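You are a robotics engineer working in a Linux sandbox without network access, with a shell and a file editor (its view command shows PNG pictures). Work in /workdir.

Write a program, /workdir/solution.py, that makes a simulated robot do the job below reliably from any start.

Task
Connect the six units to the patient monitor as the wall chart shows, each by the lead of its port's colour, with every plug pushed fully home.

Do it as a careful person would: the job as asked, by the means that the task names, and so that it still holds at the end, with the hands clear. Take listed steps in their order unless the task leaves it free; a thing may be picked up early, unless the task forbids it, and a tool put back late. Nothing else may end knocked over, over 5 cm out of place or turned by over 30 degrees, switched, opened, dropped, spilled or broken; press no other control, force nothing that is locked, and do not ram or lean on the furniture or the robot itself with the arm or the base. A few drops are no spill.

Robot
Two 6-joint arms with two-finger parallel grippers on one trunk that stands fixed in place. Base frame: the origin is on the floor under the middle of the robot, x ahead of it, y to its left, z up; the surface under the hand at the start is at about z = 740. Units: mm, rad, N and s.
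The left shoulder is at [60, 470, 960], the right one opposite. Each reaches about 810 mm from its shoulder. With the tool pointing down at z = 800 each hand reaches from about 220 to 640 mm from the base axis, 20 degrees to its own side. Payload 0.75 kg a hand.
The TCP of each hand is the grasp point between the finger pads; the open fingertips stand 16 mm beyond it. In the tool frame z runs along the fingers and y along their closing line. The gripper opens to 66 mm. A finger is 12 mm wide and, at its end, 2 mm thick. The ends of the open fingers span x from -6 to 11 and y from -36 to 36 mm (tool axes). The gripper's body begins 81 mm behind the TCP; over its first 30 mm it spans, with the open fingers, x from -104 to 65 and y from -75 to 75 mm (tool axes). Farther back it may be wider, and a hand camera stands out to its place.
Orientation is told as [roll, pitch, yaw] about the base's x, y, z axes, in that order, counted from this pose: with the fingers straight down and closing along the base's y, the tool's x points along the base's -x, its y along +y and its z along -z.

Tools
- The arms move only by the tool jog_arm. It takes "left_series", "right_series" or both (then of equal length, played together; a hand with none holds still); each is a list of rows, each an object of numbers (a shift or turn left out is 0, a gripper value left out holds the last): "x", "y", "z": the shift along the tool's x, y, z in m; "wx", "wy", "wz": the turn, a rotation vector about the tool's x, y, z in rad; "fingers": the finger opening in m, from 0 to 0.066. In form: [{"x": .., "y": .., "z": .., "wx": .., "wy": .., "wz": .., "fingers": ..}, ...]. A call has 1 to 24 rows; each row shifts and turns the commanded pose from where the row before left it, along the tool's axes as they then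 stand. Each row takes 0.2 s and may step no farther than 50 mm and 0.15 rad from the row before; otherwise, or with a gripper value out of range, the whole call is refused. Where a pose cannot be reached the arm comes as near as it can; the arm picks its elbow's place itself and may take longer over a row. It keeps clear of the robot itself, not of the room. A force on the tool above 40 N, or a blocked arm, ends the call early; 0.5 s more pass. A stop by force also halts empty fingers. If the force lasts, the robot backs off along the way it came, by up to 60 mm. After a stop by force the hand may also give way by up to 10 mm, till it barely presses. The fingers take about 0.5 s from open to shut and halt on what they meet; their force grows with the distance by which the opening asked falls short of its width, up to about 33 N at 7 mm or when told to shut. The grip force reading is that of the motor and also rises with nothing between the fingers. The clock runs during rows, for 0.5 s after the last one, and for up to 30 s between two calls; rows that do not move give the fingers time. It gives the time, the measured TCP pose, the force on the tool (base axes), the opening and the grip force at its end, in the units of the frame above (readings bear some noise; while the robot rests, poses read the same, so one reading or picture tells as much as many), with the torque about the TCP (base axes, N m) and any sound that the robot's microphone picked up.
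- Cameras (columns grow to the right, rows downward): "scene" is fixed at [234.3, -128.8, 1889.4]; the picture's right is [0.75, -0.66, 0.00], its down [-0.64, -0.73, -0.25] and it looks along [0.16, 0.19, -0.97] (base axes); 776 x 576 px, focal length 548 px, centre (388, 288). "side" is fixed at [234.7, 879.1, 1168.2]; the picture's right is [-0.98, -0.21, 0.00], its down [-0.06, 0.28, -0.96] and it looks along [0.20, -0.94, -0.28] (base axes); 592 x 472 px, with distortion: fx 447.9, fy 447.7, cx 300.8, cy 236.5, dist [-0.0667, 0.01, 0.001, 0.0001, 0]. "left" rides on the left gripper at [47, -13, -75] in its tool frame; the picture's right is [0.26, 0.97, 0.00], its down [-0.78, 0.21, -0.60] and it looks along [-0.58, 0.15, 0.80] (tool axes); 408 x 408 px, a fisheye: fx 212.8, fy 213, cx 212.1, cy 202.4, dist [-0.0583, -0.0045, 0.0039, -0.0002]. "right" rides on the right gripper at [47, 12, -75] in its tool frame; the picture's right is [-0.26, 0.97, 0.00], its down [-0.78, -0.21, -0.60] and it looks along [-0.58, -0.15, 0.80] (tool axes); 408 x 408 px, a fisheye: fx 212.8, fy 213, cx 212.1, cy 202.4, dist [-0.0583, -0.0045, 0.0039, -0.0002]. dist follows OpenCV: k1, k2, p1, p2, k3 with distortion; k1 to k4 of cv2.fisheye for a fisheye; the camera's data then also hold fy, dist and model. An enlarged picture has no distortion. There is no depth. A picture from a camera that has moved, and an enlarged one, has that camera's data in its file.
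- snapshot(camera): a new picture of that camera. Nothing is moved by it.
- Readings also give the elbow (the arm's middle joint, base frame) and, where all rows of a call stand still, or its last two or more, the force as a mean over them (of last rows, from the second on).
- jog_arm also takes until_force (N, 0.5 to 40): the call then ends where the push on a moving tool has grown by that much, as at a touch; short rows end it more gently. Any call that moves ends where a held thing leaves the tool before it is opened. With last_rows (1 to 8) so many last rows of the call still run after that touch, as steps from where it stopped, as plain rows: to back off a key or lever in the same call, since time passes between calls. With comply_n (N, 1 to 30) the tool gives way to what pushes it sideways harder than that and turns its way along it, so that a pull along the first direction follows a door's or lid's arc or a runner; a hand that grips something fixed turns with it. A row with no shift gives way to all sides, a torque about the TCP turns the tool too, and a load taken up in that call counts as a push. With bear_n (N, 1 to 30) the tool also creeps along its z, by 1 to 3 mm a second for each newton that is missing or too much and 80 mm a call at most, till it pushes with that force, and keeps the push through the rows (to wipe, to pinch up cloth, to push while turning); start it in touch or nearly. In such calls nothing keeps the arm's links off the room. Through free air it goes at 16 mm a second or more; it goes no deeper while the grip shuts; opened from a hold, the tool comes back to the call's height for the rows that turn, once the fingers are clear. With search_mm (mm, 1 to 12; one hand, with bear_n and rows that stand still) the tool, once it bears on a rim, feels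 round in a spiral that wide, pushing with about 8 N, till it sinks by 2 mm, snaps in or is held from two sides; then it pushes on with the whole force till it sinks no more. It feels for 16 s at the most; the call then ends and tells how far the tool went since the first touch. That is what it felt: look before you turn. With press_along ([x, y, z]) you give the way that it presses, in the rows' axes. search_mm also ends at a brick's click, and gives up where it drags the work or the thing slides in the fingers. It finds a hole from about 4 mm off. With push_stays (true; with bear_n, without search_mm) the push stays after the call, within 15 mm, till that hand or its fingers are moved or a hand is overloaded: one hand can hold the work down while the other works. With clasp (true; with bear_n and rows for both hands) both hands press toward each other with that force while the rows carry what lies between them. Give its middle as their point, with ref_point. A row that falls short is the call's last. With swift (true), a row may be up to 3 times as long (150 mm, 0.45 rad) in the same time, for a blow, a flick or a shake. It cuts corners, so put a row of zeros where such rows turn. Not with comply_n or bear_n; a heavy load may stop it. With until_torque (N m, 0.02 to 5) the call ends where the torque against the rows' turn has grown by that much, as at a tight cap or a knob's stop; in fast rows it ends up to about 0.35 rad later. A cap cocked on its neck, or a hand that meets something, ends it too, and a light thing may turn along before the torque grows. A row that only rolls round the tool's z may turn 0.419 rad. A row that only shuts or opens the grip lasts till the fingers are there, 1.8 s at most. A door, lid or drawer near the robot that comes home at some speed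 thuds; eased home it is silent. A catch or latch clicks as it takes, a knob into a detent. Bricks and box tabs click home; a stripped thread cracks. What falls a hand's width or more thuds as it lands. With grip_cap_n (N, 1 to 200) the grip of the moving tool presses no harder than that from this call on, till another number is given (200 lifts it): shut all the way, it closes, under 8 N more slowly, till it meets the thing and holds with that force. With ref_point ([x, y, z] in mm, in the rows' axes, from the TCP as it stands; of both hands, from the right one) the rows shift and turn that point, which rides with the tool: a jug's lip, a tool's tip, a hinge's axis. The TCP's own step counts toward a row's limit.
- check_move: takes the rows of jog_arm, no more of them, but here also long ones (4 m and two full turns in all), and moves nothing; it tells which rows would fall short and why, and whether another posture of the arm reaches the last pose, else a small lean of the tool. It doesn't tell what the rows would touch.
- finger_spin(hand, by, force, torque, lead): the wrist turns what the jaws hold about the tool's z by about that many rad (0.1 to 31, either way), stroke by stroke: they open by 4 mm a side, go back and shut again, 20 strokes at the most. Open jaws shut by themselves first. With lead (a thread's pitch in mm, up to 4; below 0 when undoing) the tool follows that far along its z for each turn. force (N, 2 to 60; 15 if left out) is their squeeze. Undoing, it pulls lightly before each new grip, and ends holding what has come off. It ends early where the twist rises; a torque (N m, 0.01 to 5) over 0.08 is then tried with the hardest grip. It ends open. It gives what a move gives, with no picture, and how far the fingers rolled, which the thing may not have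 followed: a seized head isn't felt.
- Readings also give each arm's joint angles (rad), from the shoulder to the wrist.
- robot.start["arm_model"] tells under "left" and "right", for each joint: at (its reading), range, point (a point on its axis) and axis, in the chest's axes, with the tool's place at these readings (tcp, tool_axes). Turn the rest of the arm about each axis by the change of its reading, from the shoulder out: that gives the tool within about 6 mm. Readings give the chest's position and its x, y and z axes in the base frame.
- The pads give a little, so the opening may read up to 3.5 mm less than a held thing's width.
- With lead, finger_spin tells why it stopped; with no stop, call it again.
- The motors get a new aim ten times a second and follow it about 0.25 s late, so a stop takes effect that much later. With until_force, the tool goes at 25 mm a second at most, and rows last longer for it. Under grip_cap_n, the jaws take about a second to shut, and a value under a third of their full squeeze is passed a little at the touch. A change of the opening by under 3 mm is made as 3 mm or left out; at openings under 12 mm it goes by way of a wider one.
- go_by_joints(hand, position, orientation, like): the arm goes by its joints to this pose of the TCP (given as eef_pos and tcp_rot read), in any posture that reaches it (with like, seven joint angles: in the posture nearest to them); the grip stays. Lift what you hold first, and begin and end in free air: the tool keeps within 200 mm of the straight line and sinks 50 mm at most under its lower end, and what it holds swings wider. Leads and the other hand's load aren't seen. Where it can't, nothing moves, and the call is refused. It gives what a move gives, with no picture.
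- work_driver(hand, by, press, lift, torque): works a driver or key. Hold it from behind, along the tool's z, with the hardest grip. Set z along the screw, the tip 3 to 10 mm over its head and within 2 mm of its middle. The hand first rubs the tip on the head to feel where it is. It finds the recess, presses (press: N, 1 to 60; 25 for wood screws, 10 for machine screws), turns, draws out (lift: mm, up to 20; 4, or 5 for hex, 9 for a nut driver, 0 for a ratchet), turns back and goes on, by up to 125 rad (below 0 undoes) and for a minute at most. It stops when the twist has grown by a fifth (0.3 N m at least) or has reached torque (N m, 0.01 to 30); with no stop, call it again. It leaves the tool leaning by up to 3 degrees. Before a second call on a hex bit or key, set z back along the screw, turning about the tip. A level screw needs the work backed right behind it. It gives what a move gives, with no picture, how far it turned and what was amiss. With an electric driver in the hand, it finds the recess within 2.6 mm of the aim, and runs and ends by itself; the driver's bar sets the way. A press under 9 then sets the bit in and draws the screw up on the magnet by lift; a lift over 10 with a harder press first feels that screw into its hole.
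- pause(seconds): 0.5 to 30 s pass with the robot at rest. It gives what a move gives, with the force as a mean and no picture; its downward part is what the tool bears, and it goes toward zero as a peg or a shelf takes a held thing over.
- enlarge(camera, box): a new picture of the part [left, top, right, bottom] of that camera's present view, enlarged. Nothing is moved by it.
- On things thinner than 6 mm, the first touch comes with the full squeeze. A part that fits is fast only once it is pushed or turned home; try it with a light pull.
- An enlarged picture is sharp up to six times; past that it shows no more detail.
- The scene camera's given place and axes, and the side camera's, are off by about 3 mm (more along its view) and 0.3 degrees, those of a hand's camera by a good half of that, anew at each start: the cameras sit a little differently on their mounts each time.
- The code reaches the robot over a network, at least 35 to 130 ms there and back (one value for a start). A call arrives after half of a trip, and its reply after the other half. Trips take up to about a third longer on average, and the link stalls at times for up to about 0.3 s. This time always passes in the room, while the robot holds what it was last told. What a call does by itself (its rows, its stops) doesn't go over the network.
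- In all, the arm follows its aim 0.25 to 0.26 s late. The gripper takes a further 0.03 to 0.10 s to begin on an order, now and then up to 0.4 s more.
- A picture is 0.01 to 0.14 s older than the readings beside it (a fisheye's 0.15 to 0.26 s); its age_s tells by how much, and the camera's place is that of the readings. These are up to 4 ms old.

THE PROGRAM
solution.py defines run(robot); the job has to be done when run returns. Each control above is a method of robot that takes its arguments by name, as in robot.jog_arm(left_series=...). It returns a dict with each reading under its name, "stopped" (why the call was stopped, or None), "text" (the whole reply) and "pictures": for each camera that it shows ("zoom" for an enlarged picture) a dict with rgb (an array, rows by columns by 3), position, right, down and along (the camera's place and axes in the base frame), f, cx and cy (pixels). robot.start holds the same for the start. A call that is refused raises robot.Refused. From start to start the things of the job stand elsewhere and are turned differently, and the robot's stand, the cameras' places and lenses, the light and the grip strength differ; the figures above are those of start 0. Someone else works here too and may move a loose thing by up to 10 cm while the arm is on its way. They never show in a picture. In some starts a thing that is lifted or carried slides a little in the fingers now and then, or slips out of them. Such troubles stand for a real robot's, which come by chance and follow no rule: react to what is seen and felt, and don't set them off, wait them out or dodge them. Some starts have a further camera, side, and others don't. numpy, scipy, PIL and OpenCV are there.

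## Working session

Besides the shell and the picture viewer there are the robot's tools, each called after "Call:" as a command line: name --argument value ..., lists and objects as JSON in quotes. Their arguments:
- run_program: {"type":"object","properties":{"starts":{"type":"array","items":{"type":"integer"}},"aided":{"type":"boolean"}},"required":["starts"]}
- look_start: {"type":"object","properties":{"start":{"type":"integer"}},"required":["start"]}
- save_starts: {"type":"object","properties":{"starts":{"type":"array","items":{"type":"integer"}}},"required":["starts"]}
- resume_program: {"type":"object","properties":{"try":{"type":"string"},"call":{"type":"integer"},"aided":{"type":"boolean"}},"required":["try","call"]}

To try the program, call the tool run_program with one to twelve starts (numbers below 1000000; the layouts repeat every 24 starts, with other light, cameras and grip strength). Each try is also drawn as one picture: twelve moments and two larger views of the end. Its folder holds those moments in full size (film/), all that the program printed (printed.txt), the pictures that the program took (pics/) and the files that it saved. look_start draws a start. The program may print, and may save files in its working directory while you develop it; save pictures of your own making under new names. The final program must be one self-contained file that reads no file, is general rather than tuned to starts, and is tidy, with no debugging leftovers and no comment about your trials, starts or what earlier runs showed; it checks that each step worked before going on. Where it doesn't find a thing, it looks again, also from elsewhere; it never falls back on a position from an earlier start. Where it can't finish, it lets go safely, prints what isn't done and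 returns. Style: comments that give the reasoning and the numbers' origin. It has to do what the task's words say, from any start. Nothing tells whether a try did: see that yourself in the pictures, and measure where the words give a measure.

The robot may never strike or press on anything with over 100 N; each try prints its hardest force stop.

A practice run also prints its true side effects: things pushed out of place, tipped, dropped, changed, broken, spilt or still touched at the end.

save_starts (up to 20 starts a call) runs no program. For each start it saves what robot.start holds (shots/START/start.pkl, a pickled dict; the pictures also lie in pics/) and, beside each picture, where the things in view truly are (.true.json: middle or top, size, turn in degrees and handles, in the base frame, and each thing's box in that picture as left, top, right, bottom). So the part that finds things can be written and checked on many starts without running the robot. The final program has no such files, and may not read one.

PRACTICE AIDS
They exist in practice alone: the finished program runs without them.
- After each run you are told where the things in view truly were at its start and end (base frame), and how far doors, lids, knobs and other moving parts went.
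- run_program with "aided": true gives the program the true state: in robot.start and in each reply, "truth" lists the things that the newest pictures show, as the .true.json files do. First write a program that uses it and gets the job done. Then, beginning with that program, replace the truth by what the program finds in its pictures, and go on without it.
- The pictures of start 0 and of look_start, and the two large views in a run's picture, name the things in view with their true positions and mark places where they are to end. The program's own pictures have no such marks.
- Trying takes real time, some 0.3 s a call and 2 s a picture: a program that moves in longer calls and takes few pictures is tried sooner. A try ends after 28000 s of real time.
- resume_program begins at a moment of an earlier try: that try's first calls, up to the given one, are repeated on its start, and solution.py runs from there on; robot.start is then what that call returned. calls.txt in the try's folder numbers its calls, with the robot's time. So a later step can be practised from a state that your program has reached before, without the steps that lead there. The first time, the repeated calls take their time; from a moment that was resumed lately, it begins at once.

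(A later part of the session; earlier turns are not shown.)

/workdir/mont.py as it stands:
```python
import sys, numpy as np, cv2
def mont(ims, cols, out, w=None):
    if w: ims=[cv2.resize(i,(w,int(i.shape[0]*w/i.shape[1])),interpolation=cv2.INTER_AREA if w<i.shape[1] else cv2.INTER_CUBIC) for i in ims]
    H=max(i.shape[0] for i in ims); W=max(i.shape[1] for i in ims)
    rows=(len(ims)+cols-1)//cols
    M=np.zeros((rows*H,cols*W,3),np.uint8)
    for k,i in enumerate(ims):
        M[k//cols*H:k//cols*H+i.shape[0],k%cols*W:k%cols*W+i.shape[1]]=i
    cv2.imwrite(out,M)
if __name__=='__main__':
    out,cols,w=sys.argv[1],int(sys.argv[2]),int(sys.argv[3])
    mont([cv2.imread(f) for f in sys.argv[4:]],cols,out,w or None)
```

```bash
cd /workdir && cat exp/e15.py exp/e11.py exp/log.py exp/common.py build.py t53.py
```

```text
def peek(P):
    for cam,h in (('scene',130),('side',130)):
        c=ROBOT.start['pictures'].get(cam)
        if c:
            X=apply(inv(camera_pose(c)),P);u,v=X[:2]/X[2]*c['f']+[c['cx'],c['cy']];h=260*c['f']/X[2]
            H,W=c['rgb'].shape[:2];h=min(h,H/2-2);u=np.clip(u,h+1,W-h-1);v=np.clip(v,h+1,H-h-1)
            ROBOT.enlarge(camera=cam,box=[int(u-h),int(v-h),int(u+h),int(v+h)])
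def up_to(B,arm,tool,t):
    out=unit((t-SHOULDER[arm.hand])*[1,1,0])
    for a in (0,.2,.4,.6,.8,1.):
        T=frame(turn(a*np.cross(out,[0,0,1]))@tool[:3,:3],t)
        p=arm.follow(arm.q,[T])
        if p and B.free(arm,0,[arm.q])(np.array(p)).all():
            arm.swing(p,stride=30,rest=4);note('at',t.round(),a);return
    note('cannot',t.round())
def main(robot):
    s=int(os.getcwd().split('start')[-1]);colour={2:'yellow',14:'yellow',6:'yellow'}.get(s%24,'orange')
    B=Job(robot);B.prepare();B.find_leads()
    for c in SHORT:
        m=np.mean([apply(T,[-60,0,0]) for T in B.loose[c]],0)
        B.face(m,[-130,-40,190],[-60,40,240]).view(m,100);note('loop',c)
    save(B)
    plug=sorted(B.loose[colour],key=lambda T:-T[0,3])[(s//24)%2]
    way=B.holds(plug,[g for g in shifting_grips(colour,plug) if not g.flipped],B.arms_for(plug[:3,3]))[0][0];arm=way.arm
    note('ROUND',colour,eul(plug).round(),arm.hand,np.round(way.grip))
    B.task=colour,'monitor';B.grasp(colour,B.hover(colour,plug,way),way)
    tool=arm.pose;F=B.floor();d=level(plug)[:3,0]
    def safe(t):
        p=apply(inv(F),t);p[0]=np.clip(p[0],-220,-140);return apply(F,p)
    arm.glide(raised(tool,20))
    for i in (1,2,3,4):
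        up_to(B,arm,tool,safe(tool[:3,3]+[0,0,80*i]-d*30*i));peek(arm.pose[:3,3]*[1,1,0]+[0,0,860])
    t=arm.pose[:3,3]
    up_to(B,arm,tool,safe(t+d*220));peek(arm.pose[:3,3]*[1,1,0]+[0,0,860])
    up_to(B,arm,tool,safe(t+d*260-[0,0,150]));peek(arm.pose[:3,3]*[1,1,0]+[0,0,860])
    up_to(B,arm,tool,safe(t+d*330-[0,0,290]));peek(arm.pose[:3,3]*[1,1,0]+[0,0,860])
    B.attempt(B.inspect,arm,colour)
def main(robot):
    fresh=robot.start['time']<1
    B=Job(robot) if fresh else again(robot)
    B.proud=getattr(B,'proud',set());B.colours=getattr(B,'sequence',None) or B.colours
    try:
        if fresh: B.prepare()
        if B.survey is None: B.insist(B.find_leads);B.todo=True
        if getattr(B,'todo',0):
            for c in sorted(B.draped): B.insist(B.draw_off,c)
            B.back_up_devices();B.sort_leads();B.todo=False
        B.connect_all()
        for y in (300,0,-300)[::int(B.busy.side)]: B.overlook(y)
        B.finish()
    except Abort: pass
    finally: print('home',len(B.home),B.proud)
import pickle,time,traceback,os,io
np.set_printoptions(precision=2,suppress=True,linewidth=200)
class Log:
    def __init__(s,robot): s.robot=robot;s.log=[('start',{},robot.start)];s.start=robot.start;s.Refused=robot.Refused;s.t=0
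    def __getattr__(s,n):
        if n.startswith('__'): raise AttributeError(n)
        def f(**k):
            t=time.time();r=getattr(s.robot,n)(**k);s.t+=time.time()-t;s.log.append((n,k,r));return r
        return f
    def save(s):
        for _,_,r in s.log:
            for p in r.get('pictures',{}).values(): p['rgb']=None
        pickle.dump(s.log,open('log.pkl','wb'))
ROBOT=None
def run(robot):
    global ROBOT
    ROBOT=robot=Log(robot);t=time.time()
    try: main(robot)
    finally:
        robot.save();print('calls',len(robot.log)-1,'real %.0f s, in calls %.0f s'%(time.time()-t,robot.t))
def eul(T): return np.r_[T[:3,3],np.degrees(Rotation.from_matrix(T[:3,:3]).as_euler('xyz'))]
def fromeul(e): return frame(Rotation.from_euler('xyz',np.radians(e[3:])).as_matrix(),e[:3])
BASE=0
def N(): return len(ROBOT.log)-1+BASE
def note(*a):
    with open('notes.txt','a') as f: print(N(),*a,file=f)

def save(B):
    for a in B.arms: a.robot=None
    class P(pickle.Pickler):
        def persistent_id(s,o): return 'BASE' if isinstance(o,np.ndarray) and o.dtype==np.float32 and o.size>100000 and o is not getattr(getattr(B,'survey',0),'rgb',0) else o.__name__ if isinstance(o,type) and globals().get(o.__name__) is o and o.__module__==Arm.__module__ else None
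    P(open('state_%d.pkl'%N(),'wb')).dump(B);note('saved')
    r=[r for _,_,r in ROBOT.log if 'left_eef_pos' in r][-1];pickle.dump((r['time'],np.add(r['left_eef_pos'],r['right_eef_pos'])),open('state_%d.key'%N(),'wb'))
    for a in B.arms: a.robot=ROBOT
def restore(run,n):
    global BASE
    class U(pickle.Unpickler):
        def persistent_load(s,p): return globals().get(p,Trouble)
    B=U(open('/workdir/runs/%s/state_%d.pkl'%(run,n),'rb')).load();BASE=n
    for a in B.arms: a.robot=ROBOT
    return B
def extra(r): return [l for l in r['text'].split('\n') if l and not l.startswith(('left_','right_','time','chest','left joints allow','right joints allow','stops so far'))]
class Abort(Exception): pass
LIMIT=[14]
def trouble_seen(B,t):
    note('TROUBLE',t);print(N(),t);LIMIT[0]-=1
    if LIMIT[0]<=0:
        B.busy.view();raise Abort
def prepare(robot):
    B=Job(robot)
    for a in B.arms: a.command(PARK)
    for a in B.arms:
        B.calibrate(a);B.park(a)
    for a in B.arms:
        B.use(a);B.find_units(a)
    save(B);return B
def say(A,P,col,tag):
    note(tag,eul(inv(P)@along(A.pose@A.held,14+TIP[col])).round(1),'F',(P[:3,:3].T@A.force).round(0),A.opening,*extra(A.reply))
def raw(A,rows,**k):
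    A.read(ROBOT.jog_arm(**{A.hand+'_series':rows},**k));A.aim=A.readings.copy()
def watch(P,start=0,cam='side'):
    c=pickle.load(open('/workdir/shots/%d/start.pkl'%start,'rb'))['pictures'][cam]
    X=apply(inv(camera_pose(c)),apply(P,[-10,0,0]));u,v=X[:2]/X[2]*c['f']+[c['cx'],c['cy']]
    ROBOT.enlarge(camera=cam,box=[int(u-49),int(v-39),int(u+49),int(v+39)])
def upto(B,col,name):
    plugs=sorted(B.locate(col),key=lambda T:T[0,3])
    for plug in plugs[::-1 if name=='monitor' else 1]:
        way=B.way_in(col,plug,name)
        if way: break
    A=way[0];B.pick(col,plug,*way);B.inspect(A,col);B.carry(A,col,*B.approach(A,A.held,col,name));B.inspect(A,col);B.sight_port(A,col,name);save(B);return A
def again(robot):
    """the saved state that belongs to the moment this run resumes at"""
    import glob
    best=None
    for f in sorted(glob.glob('/workdir/runs/*/state_*.key')):
        k=pickle.load(open(f,'rb'))
        d=abs(k[0]-robot.start['time'])+np.abs(np.array(k[1])-robot.start['left_eef_pos']-np.array(robot.start['right_eef_pos'])).sum()
        if best is None or d<=best[0]: best=d,f
    f=best[1];print('restored',f[14:],'%.1f'%best[0]);return restore(f.split('/')[-2],int(f.split('_')[-1][:-4]))
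"""python3 build.py            -> final solution.py
   python3 build.py EXP        -> src + exp/log.py + exp/EXP.py (EXP defines main(robot))"""
import sys,re,glob
files=sorted(glob.glob('src/m*.py'))
if len(sys.argv)>1: files+=['exp/log.py']+['exp/%s.py'%e for e in sys.argv[1:]]
out=''
for f in files:
    s=open(f).read()
    s=re.sub(r'^from (\w+) import \*\n+','',s,flags=re.M)
    if len(sys.argv)==1: s=re.sub(r'^.*# DEV\n','',s,flags=re.M)
    out+=s.rstrip('\n')+'\n\n\n'
open('solution.py','w').write(out.rstrip('\n')+'\n')
compile(out,'solution.py','exec')
print(len(out.split('\n')),'lines')
from rec import *
def comps(v,B,c):
    m=level(B.loose[c][0]);m[:3,3]=np.mean([apply(T,[-60,0,0]) for T in B.loose[c]],0);m[2,3]=B.table+4
    P=apply(m,lattice(np.r_[-100:100:.7],np.r_[-80:80:.7],[0]).reshape(286,-1,3))
    uv=v.project(P);cov=v.cover(P,c)
    n,lab,st,_=cv2.connectedComponentsWithStats(np.uint8((cov>.4)|v.behind_fingers(uv)))
    im=(255*np.clip(v.sample(uv,v.rgb)[:,:,::-1]/235,0,1)**.8).astype(np.uint8)
    cols=np.array([[0,0,0],[0,255,255],[255,0,255],[255,255,0],[0,255,0],[255,128,128]],np.uint8)
    im2=cols[np.where(lab>0,(lab-1)%5+1,0)]
    return np.hstack([im,im2]),sorted(st[1:,4].tolist())[::-1][:5]
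ims=[]
for s in [2,26,9,33,62,134,70,142]:
    R=Rec('044_start%d'%s)
    for c in SHORT:
        n=R.calls('loop '+c)[0];B=R.at(n+5);v=R.view(n)
        im,a=comps(v,B,c);print(s,c,a)
        if c=={2:'yellow',14:'yellow'}.get(s%24,'orange'): ims.append(im)
mont(ims,4,'v/a.png')
```

```bash
cd /workdir && cat src/m5_scene.py
```

```text
from m4_room import *

# ---------------------------------------------------------------- the bench
STAND = box(np.eye(4), [-400, -610, 0], [182, 610, 834], 8)  # the slab that carries the arms
OPEN = 66.
UNIT_PLACES = np.r_[-130:140:3.], np.r_[-620:-140:3., 140:620:3.]  # where units are looked for, beside the monitor
MONITOR = [0, -121, -40], [112, 121, 172]  # its corners, from the middle of its ports
DEPTH, HALF_WIDTH = 110., 34.  # of a unit
TOP = {'red': 116, 'blue': 92, 'yellow': 116, 'orange': 88, 'green': 66, 'black': 66}  # over the port, with cuff or button
PARK = np.array([0., -.45, 1.75, 0., 1.5, 0.])               # drawn back, clear of the bench and of the other arm


def label(name):
    return name if name == 'monitor' else name + ' unit'


def sight_pose(arm, eye, target, towards, roll):
    """The tool pose that puts the camera at eye and the target in the direction towards (tool axes)."""
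    line = unit(target - eye)
    level = unit(np.cross([0, 0, 1], line))
    R = turn(roll * line) @ Rotation.align_vectors([line, level], [unit(towards), [0, 1, 0]], [1e4, 1])[0].as_matrix()
    return frame(R, eye - R @ arm.mount[:3, 3])


def cables_before(view, device):
    """The colours that cross the upper part of a unit's face. Black cannot be told from its lettering."""
    P = apply(device, lattice([0], np.r_[-40:41], np.r_[18:61]).reshape(81, -1, 3))
    seen = view.inside(view.project(P)) & ~view.behind_fingers(view.project(P))
    return {colour for colour in HUE if cv2.erode(np.float32(view.cover(P, colour) * seen), np.ones((3, 3))).sum() > 15}


def is_port(view, colour, plate):
    """The side of a plug can pass for a plate; a true one has a plug before it, or shows all its edges and its hole."""
    if view.cover(apply(plate, lattice((-24, -19, -14), (-5, 0, 5), [0])), colour, .75).mean() > .4:
        return True
    filled = view.cover(apply(plate, lattice([0], (-1, 0, 1), (-1, 0, 1))), colour).mean() > .7 and colour != 'black'
    return not filled and Fit(view, plate, spread(1, 1, .5, .003, .003, .02), device_model(colour)).share > .85


class Bench:
    """What is known of the monitor and the units, and moves that keep clear of them."""

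    def __init__(self, robot):
        self.arms = [Arm(robot, hand) for hand in SHOULDER]
        self.calibration = Calibration(self.arms)
        self.devices = self.calibration.devices
        self.rng = np.random.default_rng(1)
        self.colours = []    # of the units, once they have been looked for
        self.busy = None     # the arm that is out over the bench
        self.home = set()    # (colour, device) of the plugs that are in
        self.draped = set()  # the leads whose loops lie on a unit
        self.backed = None   # the monitor's pose once it stands against the rail

    @property
    def table(self):
        return self.calibration.table

    @property
    def bench(self):
        """The frame along which rail and wall run."""
        return self.devices['monitor'] if self.backed is None else self.backed

    def port(self, colour, name):
        return along(self.devices[name], 0, ROW[colour] if name == 'monitor' else 0)

    def seats(self, colour=None):
        """Poses of the plugs that are in."""
        return [along(self.port(*key), -BODY[0]) for key in sorted(self.home) if colour in (None, key[0])]

    def obstacles(self, margin):
        boxes = [STAND, box(np.eye(4), [-100, -900, 0], [1200, 900, self.table - 4], margin)]
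        if 'monitor' not in self.devices:
            return boxes + [box(np.eye(4), [440, -900, 0], [1200, 900, 960], margin)]
        boxes += [box(self.devices['monitor'], *MONITOR, margin), box(self.bench, [130, -900, -40], [400, 900, 900], 0)]
        boxes += [box(T, [-30, -9, -7], BODY, min(margin, 12)) for T in self.seats()]
        if self.colours:
            return boxes + [box(self.devices[c], [0, -35, -40], [112, 35, TOP[c]], margin) for c in self.colours]
        return boxes + [box(self.bench, [-50, -700, -40], [200, 700, 112], margin)]

    def hidden(self, view, P):
        """Whether a device stands between the camera and the points."""
        covered = np.zeros(P.shape[:-1], bool)
        for name, T in self.devices.items():
            centre, half = ([57, 0, 65], [55, 120, 105]) if name == 'monitor' else ([57, 0, 10], [55, 34, 50])
            covered |= crosses_box(apply(inv(T), view.eye), apply(inv(T), P), centre, half) < 1
        return covered

    def behind_seats(self, view, P):
        covered = np.zeros(P.shape[:-1], bool)
        for T in self.seats():
            covered |= crosses_box(apply(inv(T), view.eye), apply(inv(T), P), [0, 0, 0], BODY + 2) < 1
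        return covered

    def free(self, arm, margin, ends=(), opening=None, held=None, leeway=0.):
        """A test of postures. The margin shrinks towards the ends of a move, which may lie close to things; a move
        that begins in touch with something may go no deeper."""
        boxes, opening, tcps = self.obstacles(margin), opening or arm.opening, [links(arm.hand, q)[3] for q in ends]
        if ends:
            leeway = max(leeway, 1 - clearance(arm, ends[0], boxes, opening, held, 0)[0])

        def test(qs):
            share = np.min([np.ones(len(qs))] + [norm(links(arm.hand, qs)[3] - tcp) / 150 for tcp in tcps], 0)
            return arm.within(qs, .03) & (clearance(arm, qs, boxes, opening, held, share) > -leeway)
        return test

    def travel(self, arm, q, margin=25, opening=None):
        self.use(arm)
        for margin in (margin, margin / 3):
            route = plan(arm.q, q, self.free(arm, margin, [arm.q, q], min(arm.opening, opening or OPEN)), self.rng)
            if route:
                return arm.swing(route, rest=3, fingers=opening)
        raise Trouble(f'no free way for the {arm.hand} arm')

    def use(self, arm):
        """One arm at a time is out over the bench."""
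        if self.busy not in (None, arm):
            self.travel(self.busy, PARK)
        self.busy = arm

    def arms_for(self, point):
        """The arm on the point's side first; near the middle, the one that is out already."""
        return sorted(self.arms, key=lambda arm: -arm.side * point[1] - 200 * (arm is self.busy))

    def viewpoints(self, arm, target, low, high, count, margin, roll=.3):
        """Postures from which the camera, somewhere in the box low to high, sees the target past the fingers."""
        options = []
        for _ in range(count):
            towards = np.array([5, 0, 16]) - arm.mount[:3, 3] + self.rng.uniform([0, -12, 0], [18, 12, 0])
            T = sight_pose(arm, self.rng.uniform(low, high), target, towards, self.rng.uniform(-roll, roll))
            options += [q for q in arm.postures(T) if abs(q[4]) > .25]
        options = np.reshape(options, (-1, 6))
        return options[self.free(arm, margin, opening=OPEN)(options)] if len(options) else options

    def calibrate(self, arm, wanted=7):
        """Sights the monitor from the postures that tell most about the arm's errors."""
        count = 0
        for aside in np.resize([0, 110, -110, 200, -200], 2 * wanted):
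            if count < 2:
                target = apply(self.devices['monitor'], [0, 0, 50]) if self.devices else np.array([520., aside, 820])
                options = self.viewpoints(arm, target, [170, -120, 960], [260, 120, 1060], 20, 70)
                q = min(options, key=lambda q: norm(q - arm.q) - 3 * np.sign(q[4]))
            else:
                monitor = self.devices['monitor']
                target = apply(monitor, [0, 0, 55])
                options = self.viewpoints(arm, target, target + [-330, -230, 30], target + [-170, 230, 220], 80, 50, 1.)
                precision = np.linalg.inv(spread(.7, .7, .7, .003, .003, .003))
                q = max(options, key=lambda q: np.linalg.slogdet(
                    np.eye(6) + precision @ self.calibration.doubt('monitor', arm, q))[1] - .1 * norm(q - arm.q))
            self.travel(arm, q, 45)
            view = arm.view(target, 170 if count == 0 else 135)
            guess = find_row(view, self.table + PORT_HEIGHT)
            if guess is None:
                note('no row')  # DEV
                continue
            view.balance(apply(guess, lattice([0], np.r_[-100:101:4], np.r_[18:42:4])), 1 / (count + 1))
            fit = Fit(view, guess, spread(8, 4, 4, .07, .07, .07), device_model('monitor'))
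            note(arm.hand, q, fit.hits, '%.2f' % fit.share, eul(fit.pose))  # DEV
            if fit.share > .7 and fit.hits > 200:
                self.calibration.add('monitor', fit)
                note('     ', np.degrees(arm.offsets), eul(self.devices['monitor']), self.table)  # DEV
                count += 1
                if count == wanted:
                    return
        if count < 4:
            raise Trouble('the monitor was not found')

    def face(self, target, low, high):
        """Turns a camera on a target, by the nearest free posture that has it in a box relative to the target. What
        lies close before a shoulder can only be seen more steeply."""
        for nearer, count, arm in itertools.product((1, .7, .4), (30, 200), self.arms_for(target)):
            options = self.viewpoints(arm, target, *target + np.multiply([low, high], [nearer, 1, 1]), count, 30)
            if len(options):
                self.travel(arm, min(options, key=lambda q: norm(q - arm.q) - 3 * np.sign(q[4])), opening=OPEN)
                return arm
        raise Trouble('the cameras find no place to look from')

    def find_units(self, side):
        """Looks along one side of the monitor, further views following only while a unit is missing. A shadow can pass
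        for the black plate, so that has to show in a second, nearer view too."""
        def fit_plate(view, colour, guess):
            fit = Fit(view, guess, spread(3, 3, 1, .004, .004, .2), device_model(colour))
            note(colour, fit.hits, '%.2f' % fit.share, eul(inv(monitor) @ fit.pose))  # DEV
            return fit if fit.share > .7 and fit.hits > 55 else None

        monitor = self.devices['monitor']
        for y, x in ((240, -250), (370, -250), (170, -170), (300, -170), (450, -220), (540, -250), (280, -300)):
            if sum((T[1, 3] - monitor[1, 3]) * side > 100 for T in self.devices.values()) == 3:
                return
            target = apply(monitor, [-15, side * y, 0])
            view = self.face(target, [x - 30, -60, 150], [x + 30, 60, 200]).view(target, 125)
            for colour in sorted(set(COLOURS) - set(self.devices), reverse=True):
                guess = find_plate(view, monitor, colour, *UNIT_PLACES, self.port(colour, 'monitor'))
                if guess is None or any(abs((T - guess)[:3, 3] @ monitor[:3, 1]) < 50 for T in self.devices.values()):
                    continue
                fit = fit_plate(view, colour, guess)
                if fit and colour == 'black':
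                    target = apply(monitor, np.minimum(apply(inv(monitor), guess[:3, 3]), [0, np.inf, 0]))
                    arm = self.face(target, [-200, -40, 110], [-150, 40, 200])
                    fit = fit_plate(arm.view(guess[:3, 3], 70), colour, fit.pose)
                if fit:
                    self.calibration.add(colour, fit)
                    self.draped |= cables_before(view, fit.pose)

    def guesses(self, view, colour, name, reach):
        """Rough poses of a device within reach of where it was. A lead can swing a unit round, and its plug then shows
        best which way it faces."""
        def near_other(view, P):
            return norm((P - other[:3, 3])[..., :2]) < 40

        port, guesses = self.port(colour, name), []
        other = self.devices.get(colour, np.eye(4)) if name == 'monitor' else self.port(colour, 'monitor')
        for yaw in (0, .6, -.6, 1.1, -1.1) if reach > 60 and name != 'monitor' else [0]:
            found = find_plate(view, port @ upright([0, 0, 0], yaw), colour, np.r_[-reach:reach:3.], np.r_[-reach:reach:1.5], other)
            guesses += [] if found is None else [found @ inv(port) @ self.devices[name]]
        if name == 'monitor':
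            row = find_row(view, self.table + PORT_HEIGHT)
            turned = [nudge(T, np.r_[yaw * ROW[colour], 0, 0, 0, 0, yaw]) for T in guesses for yaw in (.2, -.2, .4, -.4)]
            return [self.devices[name]] + guesses + [row] * (row is not None) + turned * (reach > 60)
        if (colour, name) in self.home:
            for hint in find_shapes(view, PLUG_SHAPE, colour, port[:3, 3], reach + 40, near_other)[:2]:
                plug = fit_loose(view, colour, hint, near_other).pose
                if abs((plug - port)[2, 3]) < 10:
                    guesses.append(along(upright(view.on_level(view.project(plug[:3, 3]), port[2, 3]), yaw_of(plug)), BODY[0]))
        return guesses

    def sight(self, view, colour, name, reach, hidden):
        """Whether the view shows a device within reach of where it was; if so, the device is placed anew."""
        before, yaws = self.devices[name], (.01, .06, .2) if name == 'monitor' else (.08, .3)
        for guess, yaw in itertools.product(self.guesses(view, colour, name, reach), yaws):
            self.devices[name] = guess  # with the plugs that hide part of it
            fit = Fit(view, guess, spread(4, 2.5, 1, .003, .003, yaw), device_model(name), hidden)
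            note('port', name, fit.hits, '%.2f' % fit.share, eul(inv(before) @ fit.pose))  # DEV
            if fit.hits > 40 and fit.share > .62 and ((name, name) not in self.home or is_port(view, colour, fit.pose)):
                self.devices[name] = level(fit.pose)
                return True
        self.devices[name] = before
        return False

    def find_device(self, colour, name, aside=0):
        """Looks for a device where it was, then more widely and from elsewhere."""
        target = self.port(colour, name)[:3, 3]
        for reach, back, side in ((45, 150, aside), (120, 230, 0), (150, 220, 120), (150, 220, -120)):
            view = self.face(target, [-back - 40, side - 35, 150], [-back, side + 35, 200]).view(target, reach + 20)
            if self.sight(view, colour, name, reach, self.behind_seats):
                return view
        raise Trouble(f'the {colour} port of the {label(name)} was not found')

    def skew(self, name):
        return wrap(yaw_of(self.devices[name]) - yaw_of(self.bench))

    def slack(self, name):
        """How far a device stands before the rail; all are equally deep. A unit may bear on it by one corner."""
        corners = lattice([DEPTH], np.array([-1, 1]) * (MONITOR[1][1] if name == 'monitor' else HALF_WIDTH), [0])
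        gaps = DEPTH - apply(inv(self.bench) @ self.devices[name], corners)[:, 0]
        return gaps.max() if name == 'monitor' else gaps.min()

    def fingertips_before(self, line, opening):
        """Brings a hand's fingertips before a device's face, ready to push along a line."""
        options = []
        for (rank, arm), tilt in itertools.product(enumerate(self.arms_for(line[:3, 3])), np.radians([45, 55, 35])):
            nose = frame((turn([0, -tilt, 0]) @ DOWN).T, [0, 0, 15.5])  # between the fingertips' front corners
            for q in arm.postures(along(line, -30) @ inv(nose)):
                path = arm.follow(q, [along(line, -8) @ inv(nose)])
                if path and self.free(arm, 3, opening=opening)(np.array(path)).all():
                    cost = norm(q - arm.q) + 25 * max(0, .4 - abs(q[4])) + 8 * abs(tilt - np.pi / 4) + 4 * rank
                    options.append((cost + 20 * (not arm.follow(q, [along(line, 45) @ inv(nose)])), arm, nose, q))
        if not options:
            raise Trouble('a device that stands off the rail cannot be reached')
        _, arm, nose, q = min(options, key=lambda option: option[0])
        self.travel(arm, q, opening=opening)
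        push = Push(arm, nose, line)
        push.line_up((16, 9, 2))
        return push

    def back_up_monitor(self):
        """Slides the monitor against the rail: pushed at an outer port it turns away at 14 N, and a plug takes up to
        25. Its ends are pushed by turns; each push brings the other end forward by a third as much."""
        ahead = np.median([yaw_of(T) for T in self.devices.values()])
        side = 1 if yaw_of(self.devices['monitor']) > ahead else -1
        for count in range(7):
            line = along(self.devices['monitor'], 0, 72 * side, 20)  # above the plugs
            push, force = self.fingertips_before(line, 18), 11
            while force < 21 and norm(push.arm.force) < 30 and push.tip[0] < 35:
                made = push.step(2, force)
                force += 3 if made < 1.5 else -1.5 * (made > 5)  # at speed it would strike the rail
            made = max(0, push.tip[0])
            note('backed monitor', push.tip.round(1))  # DEV
            push.withdraw(40)
            if made > 2:  # it turns about a point some 135 mm from the push
                self.devices['monitor'] = along(line @ upright([made, 0, 0], -side * made / 135), 0, -72 * side, -20)
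                self.find_device('blue', 'monitor')
            if count and made < 6:
                return
            side = -side

    def back_up(self, colour):
        """Slides a unit straight back until the rail holds it: it gives way to 2 N."""
        height = 13 * ((colour, colour) in self.home)  # just above its plug
        push = self.fingertips_before(raised(self.devices[colour], height), 30)
        while push.tip[0] < 130 and (push.step(8, 3) > 3 or push.step(2.5, 7) > 1.2):
            pass
        self.devices[colour] = along(push.line, max(0, push.tip[0] - 1), 0, -height)
        note('backed', colour, push.tip, 'slack %.0f' % self.slack(colour))  # DEV
        push.withdraw(40)

    def settle(self, colour, name):
        """Finds a device anew, and backs it up if a lead has drawn it off the rail."""
        self.find_device(colour, name)
        if name == 'monitor' and self.slack(name) > 15:
            self.back_up_monitor()
        elif name != 'monitor' and self.slack(name) > (25 if (colour, name) in self.home else 8):
            self.back_up(name)
```

```bash
cd /workdir && cat src/m3_arm.py src/m4_room.py
```

```text
from m2_vision import *

# ---------------------------------------------------------------- driving an arm
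# The joints are springs with friction. Fitted to command minus reading over many postures: the sag for each
# N m of weight, and the play that friction adds either way (a fixed part, and one for each N m), all in rad.
SAG = np.array([0, 2.2, 2., 12, 5, 0]) / 1e3
PLAY = np.array([2., 3.5, 4.5, 3, 3.5, 3.7]) / 1e3
PLAY_PER_TORQUE = np.array([0, 1.25, 1.2, 0, 0, 0]) / 1e3


class Trouble(Exception):
    """A step did not work; the job goes on by another way."""


class Arm:
    """One arm. q and pose are true values: the readings plus the joints' zero errors (offsets)."""
    gains = np.ones(3)  # of its camera's red, green and blue
    snapped = False     # whether a plug was heard to snap in since the last push began

    def __init__(self, robot, hand):
        self.robot, self.hand, self.side = robot, hand, np.sign(SHOULDER[hand][1])
        self.offsets = np.zeros(6)
        self.read(robot.start)
        self.given_mount = self.mount = inv(self.pose) @ camera_pose(robot.start['pictures'][hand])
        self.lens = robot.start['pictures'][hand]
        self.aim = self.readings.copy()  # the command, as joint readings
        self.slack = np.zeros(6)         # where each joint stands within its play
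        self.held = None                 # the pose of a held plug in the tool frame

    @property
    def q(self):
        return self.readings + self.offsets

    @property
    def pose(self):
        return forward(self.hand, self.q)

    def read(self, reply):
        """The pose reading is finer than the joint readings, which only settle the wrist's posture."""
        h = self.hand
        pose = frame(Rotation.from_euler('xyz', reply[h + '_tcp_rot']).as_matrix() @ DOWN, reply[h + '_eef_pos'])
        q = np.array(reply[h + '_joint angles'])[[0, 1, 3, 4, 5, 6]] * SENSE[h]
        scale = np.array([1, 1, 1, 300, 300, 300])
        J = jacobian(h, q) * scale[:, None]
        self.readings = q + np.linalg.solve(J.T @ J + 900 * np.eye(6), J.T @ (scale * offset(forward(h, q), pose)))
        self.opening = reply[h + '_grip_width']
        self.force = np.array(reply.get(h + '_mean force', reply[h + '_ft_force']), float)
        self.reply = reply

    def give(self, q):
        torque = weight_torque(self.hand, q)
        return -SAG * torque, .9 * (PLAY + PLAY_PER_TORQUE * np.abs(torque))

    def send(self, aims, rest=1, fingers=None, **options):
        """Runs through joint commands as rows, then rests. Fingers close on the way, but open only at its end."""
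        aims = list(aims) + [aims[-1] if len(aims) else self.aim] * rest
        while aims:
            # A call that ends with a straight wrist lets its two roll joints wander, so none is cut there.
            count = len(aims) if len(aims) <= 24 else max(range(16, 25), key=lambda n: min(abs(aims[n - 1][4]), .3))
            rows = []
            for aim in aims[:count]:
                step = offset(forward(self.hand, self.aim), forward(self.hand, aim)) / [1e3, 1e3, 1e3, 1, 1, 1]
                rows.append(dict(zip(('x', 'y', 'z', 'wx', 'wy', 'wz'), step.round(7).tolist())))
                play = self.give(aim)[1]
                self.slack, self.aim = np.clip(self.slack + aim - self.aim, -play, play), aim
            if fingers is not None:
                for row in rows[0 if fingers < self.opening else max(0, len(aims) - rest):]:
                    row['fingers'] = fingers / 1e3
            self.move(self.robot.jog_arm, **{self.hand + '_series': rows}, **options)
            aims = aims[count:]

    def steps(self, aims, stride):
        """The joint path through aims, cut into rows of at most stride mm and 0.13 rad."""
        path = [self.aim]
        for aim in aims:
            start = path[-1]
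            for n in itertools.count(int(np.abs(aim - start).max() / .2) + 1):
                qs = np.linspace(start, aim, n + 1)
                R, tcp = links(self.hand, qs)[2:]
                if norm(np.diff(tcp, axis=0)).max() < stride and norm(np.diff(R, axis=0)).max() < .1:
                    break
            path += list(qs[1:])
        return path[1:]

    def swing(self, route, stride=44, **options):
        """Goes through free air by straight stretches in joint space."""
        aims, last = [], self.q
        for q in route:
            sag, play = self.give(q)
            aims.append(q - self.offsets + sag + play * np.clip((q - last) / .02, -1, 1))
            last = q
        self.send(self.steps(aims, stride), **options)

    def follow(self, q, poses):
        """Postures along straight lines from the posture q through the poses; None where the arm cannot follow."""
        path = [q]
        for T in poses:
            start = forward(self.hand, path[-1])
            d = offset(start, T)
            n = int(max(norm(d[:3]) / 15, norm(d[3:]) / .08)) + 1
            for i in range(n):
                path.append(nearest(self.hand, nudge(start, d * (i + 1) / n), path[-1]))
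                if path[-1] is None or not self.within(path[-1], .03):
                    return None
        return path[1:]

    def aims_to(self, T):
        """Commands that go straight to T. They keep the present lead over the arm, and take up the play of each
        joint that has to turn back, so that the tool does not drift sideways while that joint sticks."""
        aims, last, slack, path = [], self.q, self.slack, self.follow(self.q, [T])
        if path is None:
            raise Trouble(f'the {self.hand} arm cannot follow a line')
        lead = self.aim - self.q - self.give(self.q)[0] - slack
        for q in path:
            sag, play = self.give(q)
            slack = slack + (play * np.sign(q - last) - slack) * ramp(np.abs(q - last), .0008, .002)
            aims.append(q + lead + sag + slack)
            last = q
        return aims

    def glide(self, T, stride=16, **options):
        self.send(self.steps(self.aims_to(T), stride), **options)

    def creep(self, T):
        """A short move to T. Rows scatter by a millimetre or two; an absolute command hardly does."""
        self.command(self.aims_to(T)[-1])

    def grip(self, opening, force=200):
        self.send([], rest=4, fingers=opening, grip_cap_n=force)

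    def command(self, aim):
        """Sets the joints' command outright, after which it is known exactly."""
        T, play = forward(self.hand, aim), self.give(aim)[1]
        angles = Rotation.from_matrix(T[:3, :3] @ DOWN).as_euler('xyz')
        self.slack, self.aim = np.clip(self.slack + aim - self.aim, -play, play), aim
        self.move(self.robot.go_by_joints, hand=self.hand, position=T[:3, 3].tolist(), orientation=angles.tolist(),
                  like=np.insert(aim * SENSE[self.hand], 2, 0).tolist())

    def relax(self):
        """Takes the command back to where the arm is, so that it stops pushing and will not spring forward."""
        self.command(self.readings + self.give(self.q)[0])
        self.slack = np.zeros(6)

    def move(self, control, **arguments):
        try:
            self.read(control(**arguments))
        except self.robot.Refused as refusal:
            raise Trouble(f'a move of the {self.hand} arm was refused: {refusal}') from None
        self.snapped |= 'heard: snap' in self.reply['text']
        short = any('out of reach' in key for key in self.reply)
        if self.reply['stopped'] or short or np.abs(self.aim - self.readings).max() > .6:
            self.aim = self.readings.copy()
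            raise Trouble(f'the {self.hand} arm was stopped: {self.reply["stopped"] or "out of reach"}')

    def within(self, q, margin=.1):
        """The shoulder's range limits the reach at table height, so it is used almost to its end."""
        readings, margins = q - self.offsets, margin * np.array([1, .4, 1, 1, 1, 1])
        return ((readings > LOW + margins) & (readings < HIGH - margins)).all(-1)

    def postures(self, T):
        options = (wrap(q - self.offsets) + self.offsets for q in postures(self.hand, T))
        return [q for q in options if self.within(q)]

    def view(self, point=None, radius=40):
        """The whole fisheye picture, or an enlarged one of radius mm round a point."""
        if point is None:
            return View(self.robot.snapshot(camera=self.hand)['pictures'][self.hand], self)
        # The enlargement is a flat picture that takes in all of the box, so the box is found from its corners.
        lens = View(self.lens, self)
        middle = apply(inv(lens.pose), point)
        reach = radius * norm(middle) / middle[2]
        corners = middle + reach * np.array([[-1, -1, 0], [-1, 1, 0], [1, -1, 0], [1, 1, 0]])
        corners = lens.project(apply(lens.pose, corners))
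        width = int(lens.size.min())
        half = int(np.clip(np.abs(corners - corners.mean(0)).mean(), width / 12, width / 4))
        u, v = np.clip(corners.mean(0), half + width / 9, width * 8 / 9 - half).astype(int).tolist()
        reply = self.robot.enlarge(camera=self.hand, box=[u - half, v - half, u + half, v + half])
        return View(reply['pictures']['zoom'], self)


class Push:
    """A straight push: takes a frame of the tool (its nose) along the x axis of the frame line."""
    SOFTNESS = np.array([14., 3, 4, 14, 6, 14]) / 1e3  # rad that each joint gives to a N m
    WAIST_LEAD = .095                                  # at 0.12 rad the robot takes the arm for blocked

    def __init__(self, arm, nose, line):
        self.arm, self.nose, self.line = arm, nose, line
        self.lead, arm.snapped = arm.aim - arm.q, False

    @property
    def point(self):
        return (self.arm.pose @ self.nose)[:3, 3]

    @property
    def tip(self):
        return apply(inv(self.line), self.point)

    def pose(self, depth):
        return along(self.line, depth) @ inv(self.nose)

    def posture(self, depth):
        q = nearest(self.arm.hand, self.pose(depth), self.arm.q)
        if q is None:
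            raise Trouble(f'the {self.arm.hand} arm cannot reach so far')
        return q

    def line_up(self, gaps):
        """In even steps forward the joints' friction stays the same, and the lead that it takes can be learnt."""
        self.arm.glide(self.pose(-gaps[0]))
        self.arm.creep(self.pose(-gaps[1]))
        self.lead = self.arm.aim - self.arm.q
        for gap in gaps[2:]:
            self.arm.command(self.posture(-gap) + self.lead)
            self.lead += .5 * (self.arm.aim - self.arm.q - self.lead)
            note('   gap', gap, self.tip.round(1))  # DEV

    def step(self, length, force, slant=0., down=0.):
        """Goes on by length, pressing with force, slant times as much to the left and down N; gives the way made.

        The waist is twenty times softer than the arm is along its reach, so a command straight ahead would press
        away from the shoulder. Each joint is therefore led by what it gives under the force. What the waist may
        not take of it is made up along the reach.
        """
        depth, point = self.tip[0], self.point
        points, axes, _, _ = links(self.arm.hand, self.arm.q)
        give = self.SOFTNESS[:, None] * np.cross(axes, point - points) * force / 1e3
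        outward = (point - points[0]) * [1, 1, 0]
        straight = give @ level(self.line)[:3, :3] @ [1, slant, 0]
        reaching = give @ outward / (outward @ self.line[:3, 0])
        share = self.WAIST_LEAD / max(abs(straight[0]), self.WAIST_LEAD)
        lead = self.lead + share * straight + (1 - share) * reaching - give[:, 2] * down / force
        self.arm.command(self.posture(depth + length) + lead)
        note('   push', length, force, eul(inv(self.line) @ self.arm.pose @ self.nose).round(1), (self.arm.force @ self.line[:3, :3]).round(), '%.2f' % share, self.arm.opening, *extra(self.arm.reply))  # DEV
        return self.tip[0] - depth

    def strongest(self, slant):
        """The most force that the waist can take if the push may slant by so much."""
        ahead, aside, _ = np.abs((self.point - SHOULDER[self.arm.hand]) @ level(self.line)[:3, :3])
        return 1e3 * self.WAIST_LEAD / self.SOFTNESS[0] / max(1, aside - slant * ahead)

    def withdraw(self, length):
        self.arm.relax()
        self.arm.glide(self.pose(self.tip[0] - length))
from m3_arm import *

# ---------------------------------------------------------------- keeping clear
def box(T, low, high, margin):
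    """An obstacle: the box from low to high in the frame T, to be cleared by margin."""
    low, high = np.array(low, float), np.array(high, float)
    return inv(along(T, *(low + high) / 2)), (high - low) / 2, margin


def shell(low, high, spacing=24):
    """Points on the faces of a box."""
    grid = np.array(list(itertools.product(*(np.linspace(a, b, int((b - a) / spacing) + 2) for a, b in zip(low, high)))))
    return grid[(np.isclose(grid, low) | np.isclose(grid, high)).any(1)]


# The hand in the tool frame, from side views of it: sections through a finger (z, the two ends in x, thickness),
# and the finger rail, the motor, the camera, and the housing that stands out on the other side.
FINGER_SECTIONS = np.array([[16, 0, 10, 2], [0, -5, 13, 9], [-18, -12, 17, 17], [-37, -20, 24, 26], [-48, -27, 30, 29],
                            [-76, -20, 20, 29]], float)
HAND_POINTS = np.vstack([shell([-20, -79, -105], [20, 79, -75]), shell([-36, -32, -150], [33, 32, -90]),
                         shell([44, -25, -92], [66, 25, -72]),
                         [[x, y, z] for y in (-25, 0, 25)
                          for x, z in ((-102, -94), (-113, -116), (-73, -137), (-66, -112), (-84, -103), (-93, -128))]])
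ARM_RADIUS = 36.


def hand_points(opening):
    z = np.r_[16:-40:-9, -48, -62]
    near, far, thick = (np.interp(-z, -FINGER_SECTIONS[:, 0], column) for column in FINGER_SECTIONS[:, 1:].T)
    fingers = [np.c_[x, side * (opening / 2 + y), z] for x in (near, far) for y in (0 * thick, thick) for side in (-1, 1)]
    return np.vstack(fingers + [HAND_POINTS])


def clearance(arm, qs, boxes, opening, held=None, share=1):
    """For each posture, how many mm the arm (and a held plug's points) keeps beyond a share of the boxes' margins."""
    joints, _, R, tcp = links(arm.hand, np.atleast_2d(qs))
    local = hand_points(opening) if held is None else np.vstack([hand_points(opening), held])
    hand = local @ R.transpose(0, 2, 1) + tcp[:, None]
    elbow, wrist = joints[:, 2:3], joints[:, 3:4]
    limbs = np.hstack([elbow + np.linspace(0, 1, 8)[:, None] * (wrist - elbow), wrist + 35 * R[:, None, :, 2]])
    points = np.hstack([hand, limbs])
    radii = np.r_[np.zeros(len(local)), np.full(limbs.shape[1], ARM_RADIUS)]
    # The hand must also stay off its own upper arm.
    upper = elbow - SHOULDER[arm.hand]
    lever = hand - SHOULDER[arm.hand]
    foot = np.clip((lever * upper).sum(-1) / (UPPER @ UPPER), 0, 1)
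    least = norm(lever - foot[..., None] * upper).min(1) - 75
    middle = (points.min((0, 1)) + points.max((0, 1))) / 2
    extent = np.ptp(points, axis=(0, 1)) / 2 + ARM_RADIUS
    for into, half, margin in boxes:
        if (np.abs(apply(into, middle)) - np.abs(into[:3, :3]) @ extent - half).max() < margin + 30:
            beyond = np.abs(apply(into, points)) - half
            distance = norm(np.maximum(beyond, 0)) + np.minimum(beyond.max(-1), 0)
            least = np.minimum(least, (distance - radii).min(1) - share * margin)
    return np.minimum(least, 30)


def plan(start, goal, free, rng, tries=150):
    """A joint path from start to goal whose postures all pass free(); None if none is found.

    Two random trees grow towards each other (RRT-connect); the path is then straightened.
    """
    def open_way(a, b):
        qs = np.linspace(a, b, int(norm((b - a) * [3, 3, 3, 1, 1.5, 1]) / .07) + 2)[1:]
        return free(qs[::-4]).all() and free(qs).all()

    if open_way(start, goal):
        return [goal]
    trees = [[start]], [[goal]]
    for i in range(tries):
        grown, other = trees[i % 2], trees[1 - i % 2]
        # Raising the arm is what mostly helps, so the samples lean that way.
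        aim = start + rng.uniform(-.1, 1.1) * (goal - start) + rng.normal([0, -.3, -.05, 0, 0, 0], [.2, .25, .25, .4, .4, .4])
        branch = min(grown, key=lambda path: norm(path[-1] - aim))
        aim = branch[-1] + (aim - branch[-1]) * min(1, rng.uniform(.2, 1.5) / norm(aim - branch[-1]))
        if not open_way(branch[-1], aim):
            continue
        grown.append(branch + [aim])
        for rest in sorted(other, key=lambda path: norm(path[-1] - aim))[:2]:
            if open_way(aim, rest[-1]):
                path = (grown[-1] + rest[::-1])[::-1 if i % 2 else 1]
                route, at = [], 0
                while at < len(path) - 1:
                    at = next(k for k in range(len(path) - 1, at, -1) if k == at + 1 or open_way(path[at], path[k]))
                    route.append(path[at])
                return route
    return None


# ---------------------------------------------------------------- calibration
class Calibration:
    """Finds the joints' zero errors, the cameras' mounts, the table's height and the devices' places together.

    The readings are degrees off, but by constant errors of the joints. Every sighting of an upright device
    whose port lies at a known height constrains these errors, and a least-squares fit over all sightings
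    leaves about 0.5 mm.
    """
    # Doubt before any sighting: waist, shoulder, elbow and the three wrist joints, then the camera's mount.
    ARM_DOUBT = np.array([.03, .012, .012, .08, .05, .08, 2.5, 2.5, 2.5, .004, .004, .004])

    def __init__(self, arms):
        self.arms, self.sightings, self.devices, self.table = arms, [], {}, TABLE
        self.cov = spread(*np.tile(self.ARM_DOUBT, len(arms)), 2.)

    def slopes(self, name, arm, q):
        """How the device's pose as seen from posture q changes with each unknown."""
        T, tool = self.devices[name], forward(arm.hand, q)
        first = 12 * len(self.arms)
        a, d = 12 * self.arms.index(arm), first + 1 + 3 * list(self.devices).index(name)
        J = np.zeros((6, first + 1 + 3 * len(self.devices)))
        J[:, a:a + 6] = -adjoint(inv(T) @ tool) @ jacobian(arm.hand, q)
        J[:, a + 6:a + 12] = -adjoint(inv(T) @ tool @ arm.mount)
        J[2, first] = J[0, d] = J[1, d + 1] = J[5, d + 2] = 1
        return J

    def doubt(self, name, arm, q):
        J = self.slopes(name, arm, q)
        return J @ self.cov @ J.T

    def add(self, name, fit):
        self.sightings.append((name, fit.view, inv(fit.view.pose) @ fit.pose, *fit.evidence()))
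        self.devices.setdefault(name, fit.pose)
        first, count = 12 * len(self.arms), len(self.devices)
        prior = np.r_[np.tile(self.ARM_DOUBT, len(self.arms)), 2., np.tile([300, 300, 1], count)] ** -2.
        for _ in range(4):
            for key, T in self.devices.items():
                self.devices[key] = upright([*T[:2, 3], self.table + PORT_HEIGHT], yaw_of(T))
            known = np.concatenate([np.r_[arm.offsets, offset(arm.given_mount, arm.mount)] for arm in self.arms])
            H, g = np.diag(prior), -prior * np.r_[known, self.table - TABLE, np.zeros(3 * count)]
            for key, view, seen, info, pull in self.sightings:
                view.place()
                J = self.slopes(key, view.arm, view.readings + view.arm.offsets)
                miss = offset(seen, inv(view.pose) @ self.devices[key])
                H, g = H + J.T @ info @ J, g + J.T @ (pull - info @ miss)
            step = np.linalg.solve(H, g)
            for arm, change in zip(self.arms, step[:first].reshape(-1, 12)):
                arm.offsets, arm.mount = arm.offsets + change[:6], nudge(arm.mount, change[6:])
            self.table += step[first]
            for key, (x, y, yaw) in zip(list(self.devices), step[first + 1:].reshape(-1, 3)):
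                self.devices[key] = nudge(self.devices[key], np.array([x, y, step[first], 0, 0, yaw]))
        self.cov = np.linalg.inv(H)
```

```bash
cd /workdir && cat mo.py rec.py t52.py; ls runs | tail -70 | tr '\n' ' '; df -h . | tail -1
```

```text
"""mo.py k "RUN:(from,to)" ...: mosaic plan (bench frame) of all hand pictures between calls"""
from rec import *
def mosaic(R,a,b,k=1.3,ys=(540,-540),xs=(60,-320)):
    B=R.at(b);F=B.floor()
    y,x=np.meshgrid(np.arange(ys[0],ys[1],-1/k),np.arange(xs[0],xs[1],-1/k));P=apply(F,np.stack([x,y,-3+0*x],-1))
    out=np.zeros(P.shape);best=np.zeros(P.shape[:2])
    for n in range(a,b+1):
        m,kw,r=R.log[n]
        if m not in('snapshot','enlarge'): continue
        v=R.view(n);uv=v.project(P)
        du=np.gradient(uv,axis=0);dv=np.gradient(uv,axis=1);res=np.abs(du[...,0]*dv[...,1]-du[...,1]*dv[...,0])
        res*=v.inside(uv)*~v.behind_fingers(uv)
        use=res>best;out[use]=v.sample(uv,v.rgb)[use];best[use]=res[use]
    im=(255*np.clip(out[:,:,::-1]/np.percentile(out,97),0,1)**.8).astype(np.uint8)
    cv2.putText(im,'%s %d-%d'%(R.dir[-12:],a,b),(4,14),0,.5,(0,0,0),3);cv2.putText(im,'%s %d-%d'%(R.dir[-12:],a,b),(4,14),0,.5,(0,255,255),1);return im
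def first(R):
    s=[i for i,(n,k,r) in enumerate(R.log) if n=='snapshot'];e=s[4]
    while R.log[e+1][0]=='enlarge': e+=1
    return s[0],e
if __name__=='__main__':
    ims=[];k=float(sys.argv[1]);cols=int(sys.argv[2])
    for a in sys.argv[3:]:
        run,cs=a.split(':');R=Rec(run)
        for c in eval(cs) if cs else [first(R)]:
            ims.append(mosaic(R,c[0],c[1],k,*([(c[2]+250,c[2]-250)] if len(c)>2 else [])))
    mont(ims,cols,'v/a.png')
"""offline access to a run: Rec(run).view(call) / .state(call) with the classes of src/"""
import sys,pickle,glob,re,copy,cv2,numpy as np
from mont import mont
src=''.join(re.sub(r'^from (\w+) import \*\n+','',open(f).read(),flags=re.M)+'\n' for f in sorted(glob.glob('/workdir/src/m*.py'))+['/workdir/exp/log.py'])
open('/tmp/all_src.py','w').write(src);exec(compile(src,'/tmp/all_src.py','exec'))
def note(*a): pass
class U(pickle.Unpickler):
    def persistent_load(s,p): return globals().get(p,Trouble)
class Rec:
    def __init__(s,run):
        s.dir=f'/workdir/runs/{run}';s.log=pickle.load(open(s.dir+'/log.pkl','rb'))
        m=re.search(r'restored (\S+)/state_(\d+)',open(s.dir+'/printed.txt').read());s.base=int(m.group(2)) if m else 0
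        s.states={int(f.split('_')[-1][:-4]):f for f in glob.glob(s.dir+'/state_*.pkl')}
        if m: s.states.setdefault(s.base,f'/workdir/runs/{m.group(1)}/state_{s.base}.pkl')
        s.notes=[l.rstrip('\n') for l in open(s.dir+'/notes.txt')]
    def calls(s,pattern): return [int(l.split()[0]) for l in s.notes if re.search(pattern,l)]
    def state(s,n): return U(open(s.states[max([k for k in s.states if k<=n] or [min(s.states)])],'rb')).load()
    def colour(s,n): return [l.split()[2] for l in s.notes if re.match(r'\d+ (WAY|ROUND)',l) and int(l.split()[0])<=n][-1]
    def at(s,n):
        B=s.state(n);r=[r for _,_,r in s.log[:n-s.base+1] if 'left_eef_pos' in r][-1]
        for a in B.arms: a.read(r)
        return B
    def picture(s,n):
        p=dict(list(s.log[n-s.base][2]['pictures'].values())[0])
        if p['rgb'] is None:
            fs=sorted(glob.glob(s.dir+'/pics/*.png'),key=lambda f:int(f.split('/')[-1].split('_')[0]))
            after=sum(len(r.get('pictures',{})) for _,_,r in s.log[n-s.base:]);p['rgb']=cv2.imread(fs[-after])[:,:,::-1]
        if p['rgb'].ndim<3: p['rgb']=cv2.imdecode(p['rgb'],1)
        return p
    def view(s,n,B=None):
        B=B or s.at(n);return View(s.picture(n),B.arms[s.log[n-s.base][1]['camera']=='right'])
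def draw(view,fit=None,text='',w=408,gamma=.7,P=None):
    im=(255*np.clip(view.rgb[:,:,::-1]/220,0,1)**gamma).astype(np.uint8);k=w/im.shape[1];im=cv2.resize(im,None,fx=k,fy=k,interpolation=cv2.INTER_CUBIC)
    dot=lambda p,c:cv2.circle(im,tuple(np.clip((np.array(p)+.5)*k*8-4,-9999,99999).astype(int).tolist()),int(8*max(1,k*.7)),c,-1,cv2.LINE_AA,3)
    if fit is not None and hasattr(fit,'debug'):
        Q,edges,normals,good,seen=fit.debug
        for p,e,n,g,s in zip(view.project(apply(fit.pose,Q)),edges,normals,good,seen):
            dot(p,(255,128,0) if not s else (0,255,0) if g and abs((p-e)@n)<1.5 else (255,0,255))
    for p in [] if P is None else view.project(P): dot(p,(255,255,0))
    im=im[::-1,::-1].copy();cv2.putText(im,text,(4,16),0,.5,(0,0,0),3);cv2.putText(im,text,(4,16),0,.5,(0,255,255),1);return im
from rec import *
ims=[]
for s in eval(sys.argv[2]):
    R=Rec('%s_start%d'%(sys.argv[1],s));cam='side' if 'side' in R.log[0][2]['pictures'] else 'scene'
    print(s,[l for l in R.notes if re.search('ROUND|cannot|in hand',l)])
    for n,(m,k,r) in enumerate(R.log):
        if m=='enlarge' and k['camera']==cam:
            im=cv2.resize(R.picture(n)['rgb'][:,:,::-1],(250,250),interpolation=cv2.INTER_AREA);cv2.putText(im,'%d'%s,(4,14),0,.5,(0,255,255),1);ims.append(im)
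mont(ims,int(sys.argv[3]),'v/a.png')
037_start4 038_start8 039_start24 039_start26 039_start27 039_start28 039_start30 039_start31 039_start32 039_start33 039_start37 039_start39 039_start41 039_start42 040_start57 040_start59 040_start60 040_start62 040_start63 040_start64 040_start65 040_start67 040_start68 040_start69 040_start70 040_start71 041_start72 041_start74 041_start75 041_start76 041_start78 041_start79 041_start80 041_start81 041_start85 041_start89 041_start90 041_start95 042_start102 042_start106 042_start107 042_start108 042_start110 042_start111 042_start112 042_start115 042_start116 042_start117 042_start118 042_start97 043_start120 043_start122 043_start123 043_start126 043_start129 043_start133 043_start134 043_start137 043_start139 043_start141 043_start142 043_start143 044_start134 044_start142 044_start2 044_start26 044_start33 044_start62 044_start70 044_start9 /dev/vda        252G   14G   68G  17% /
```

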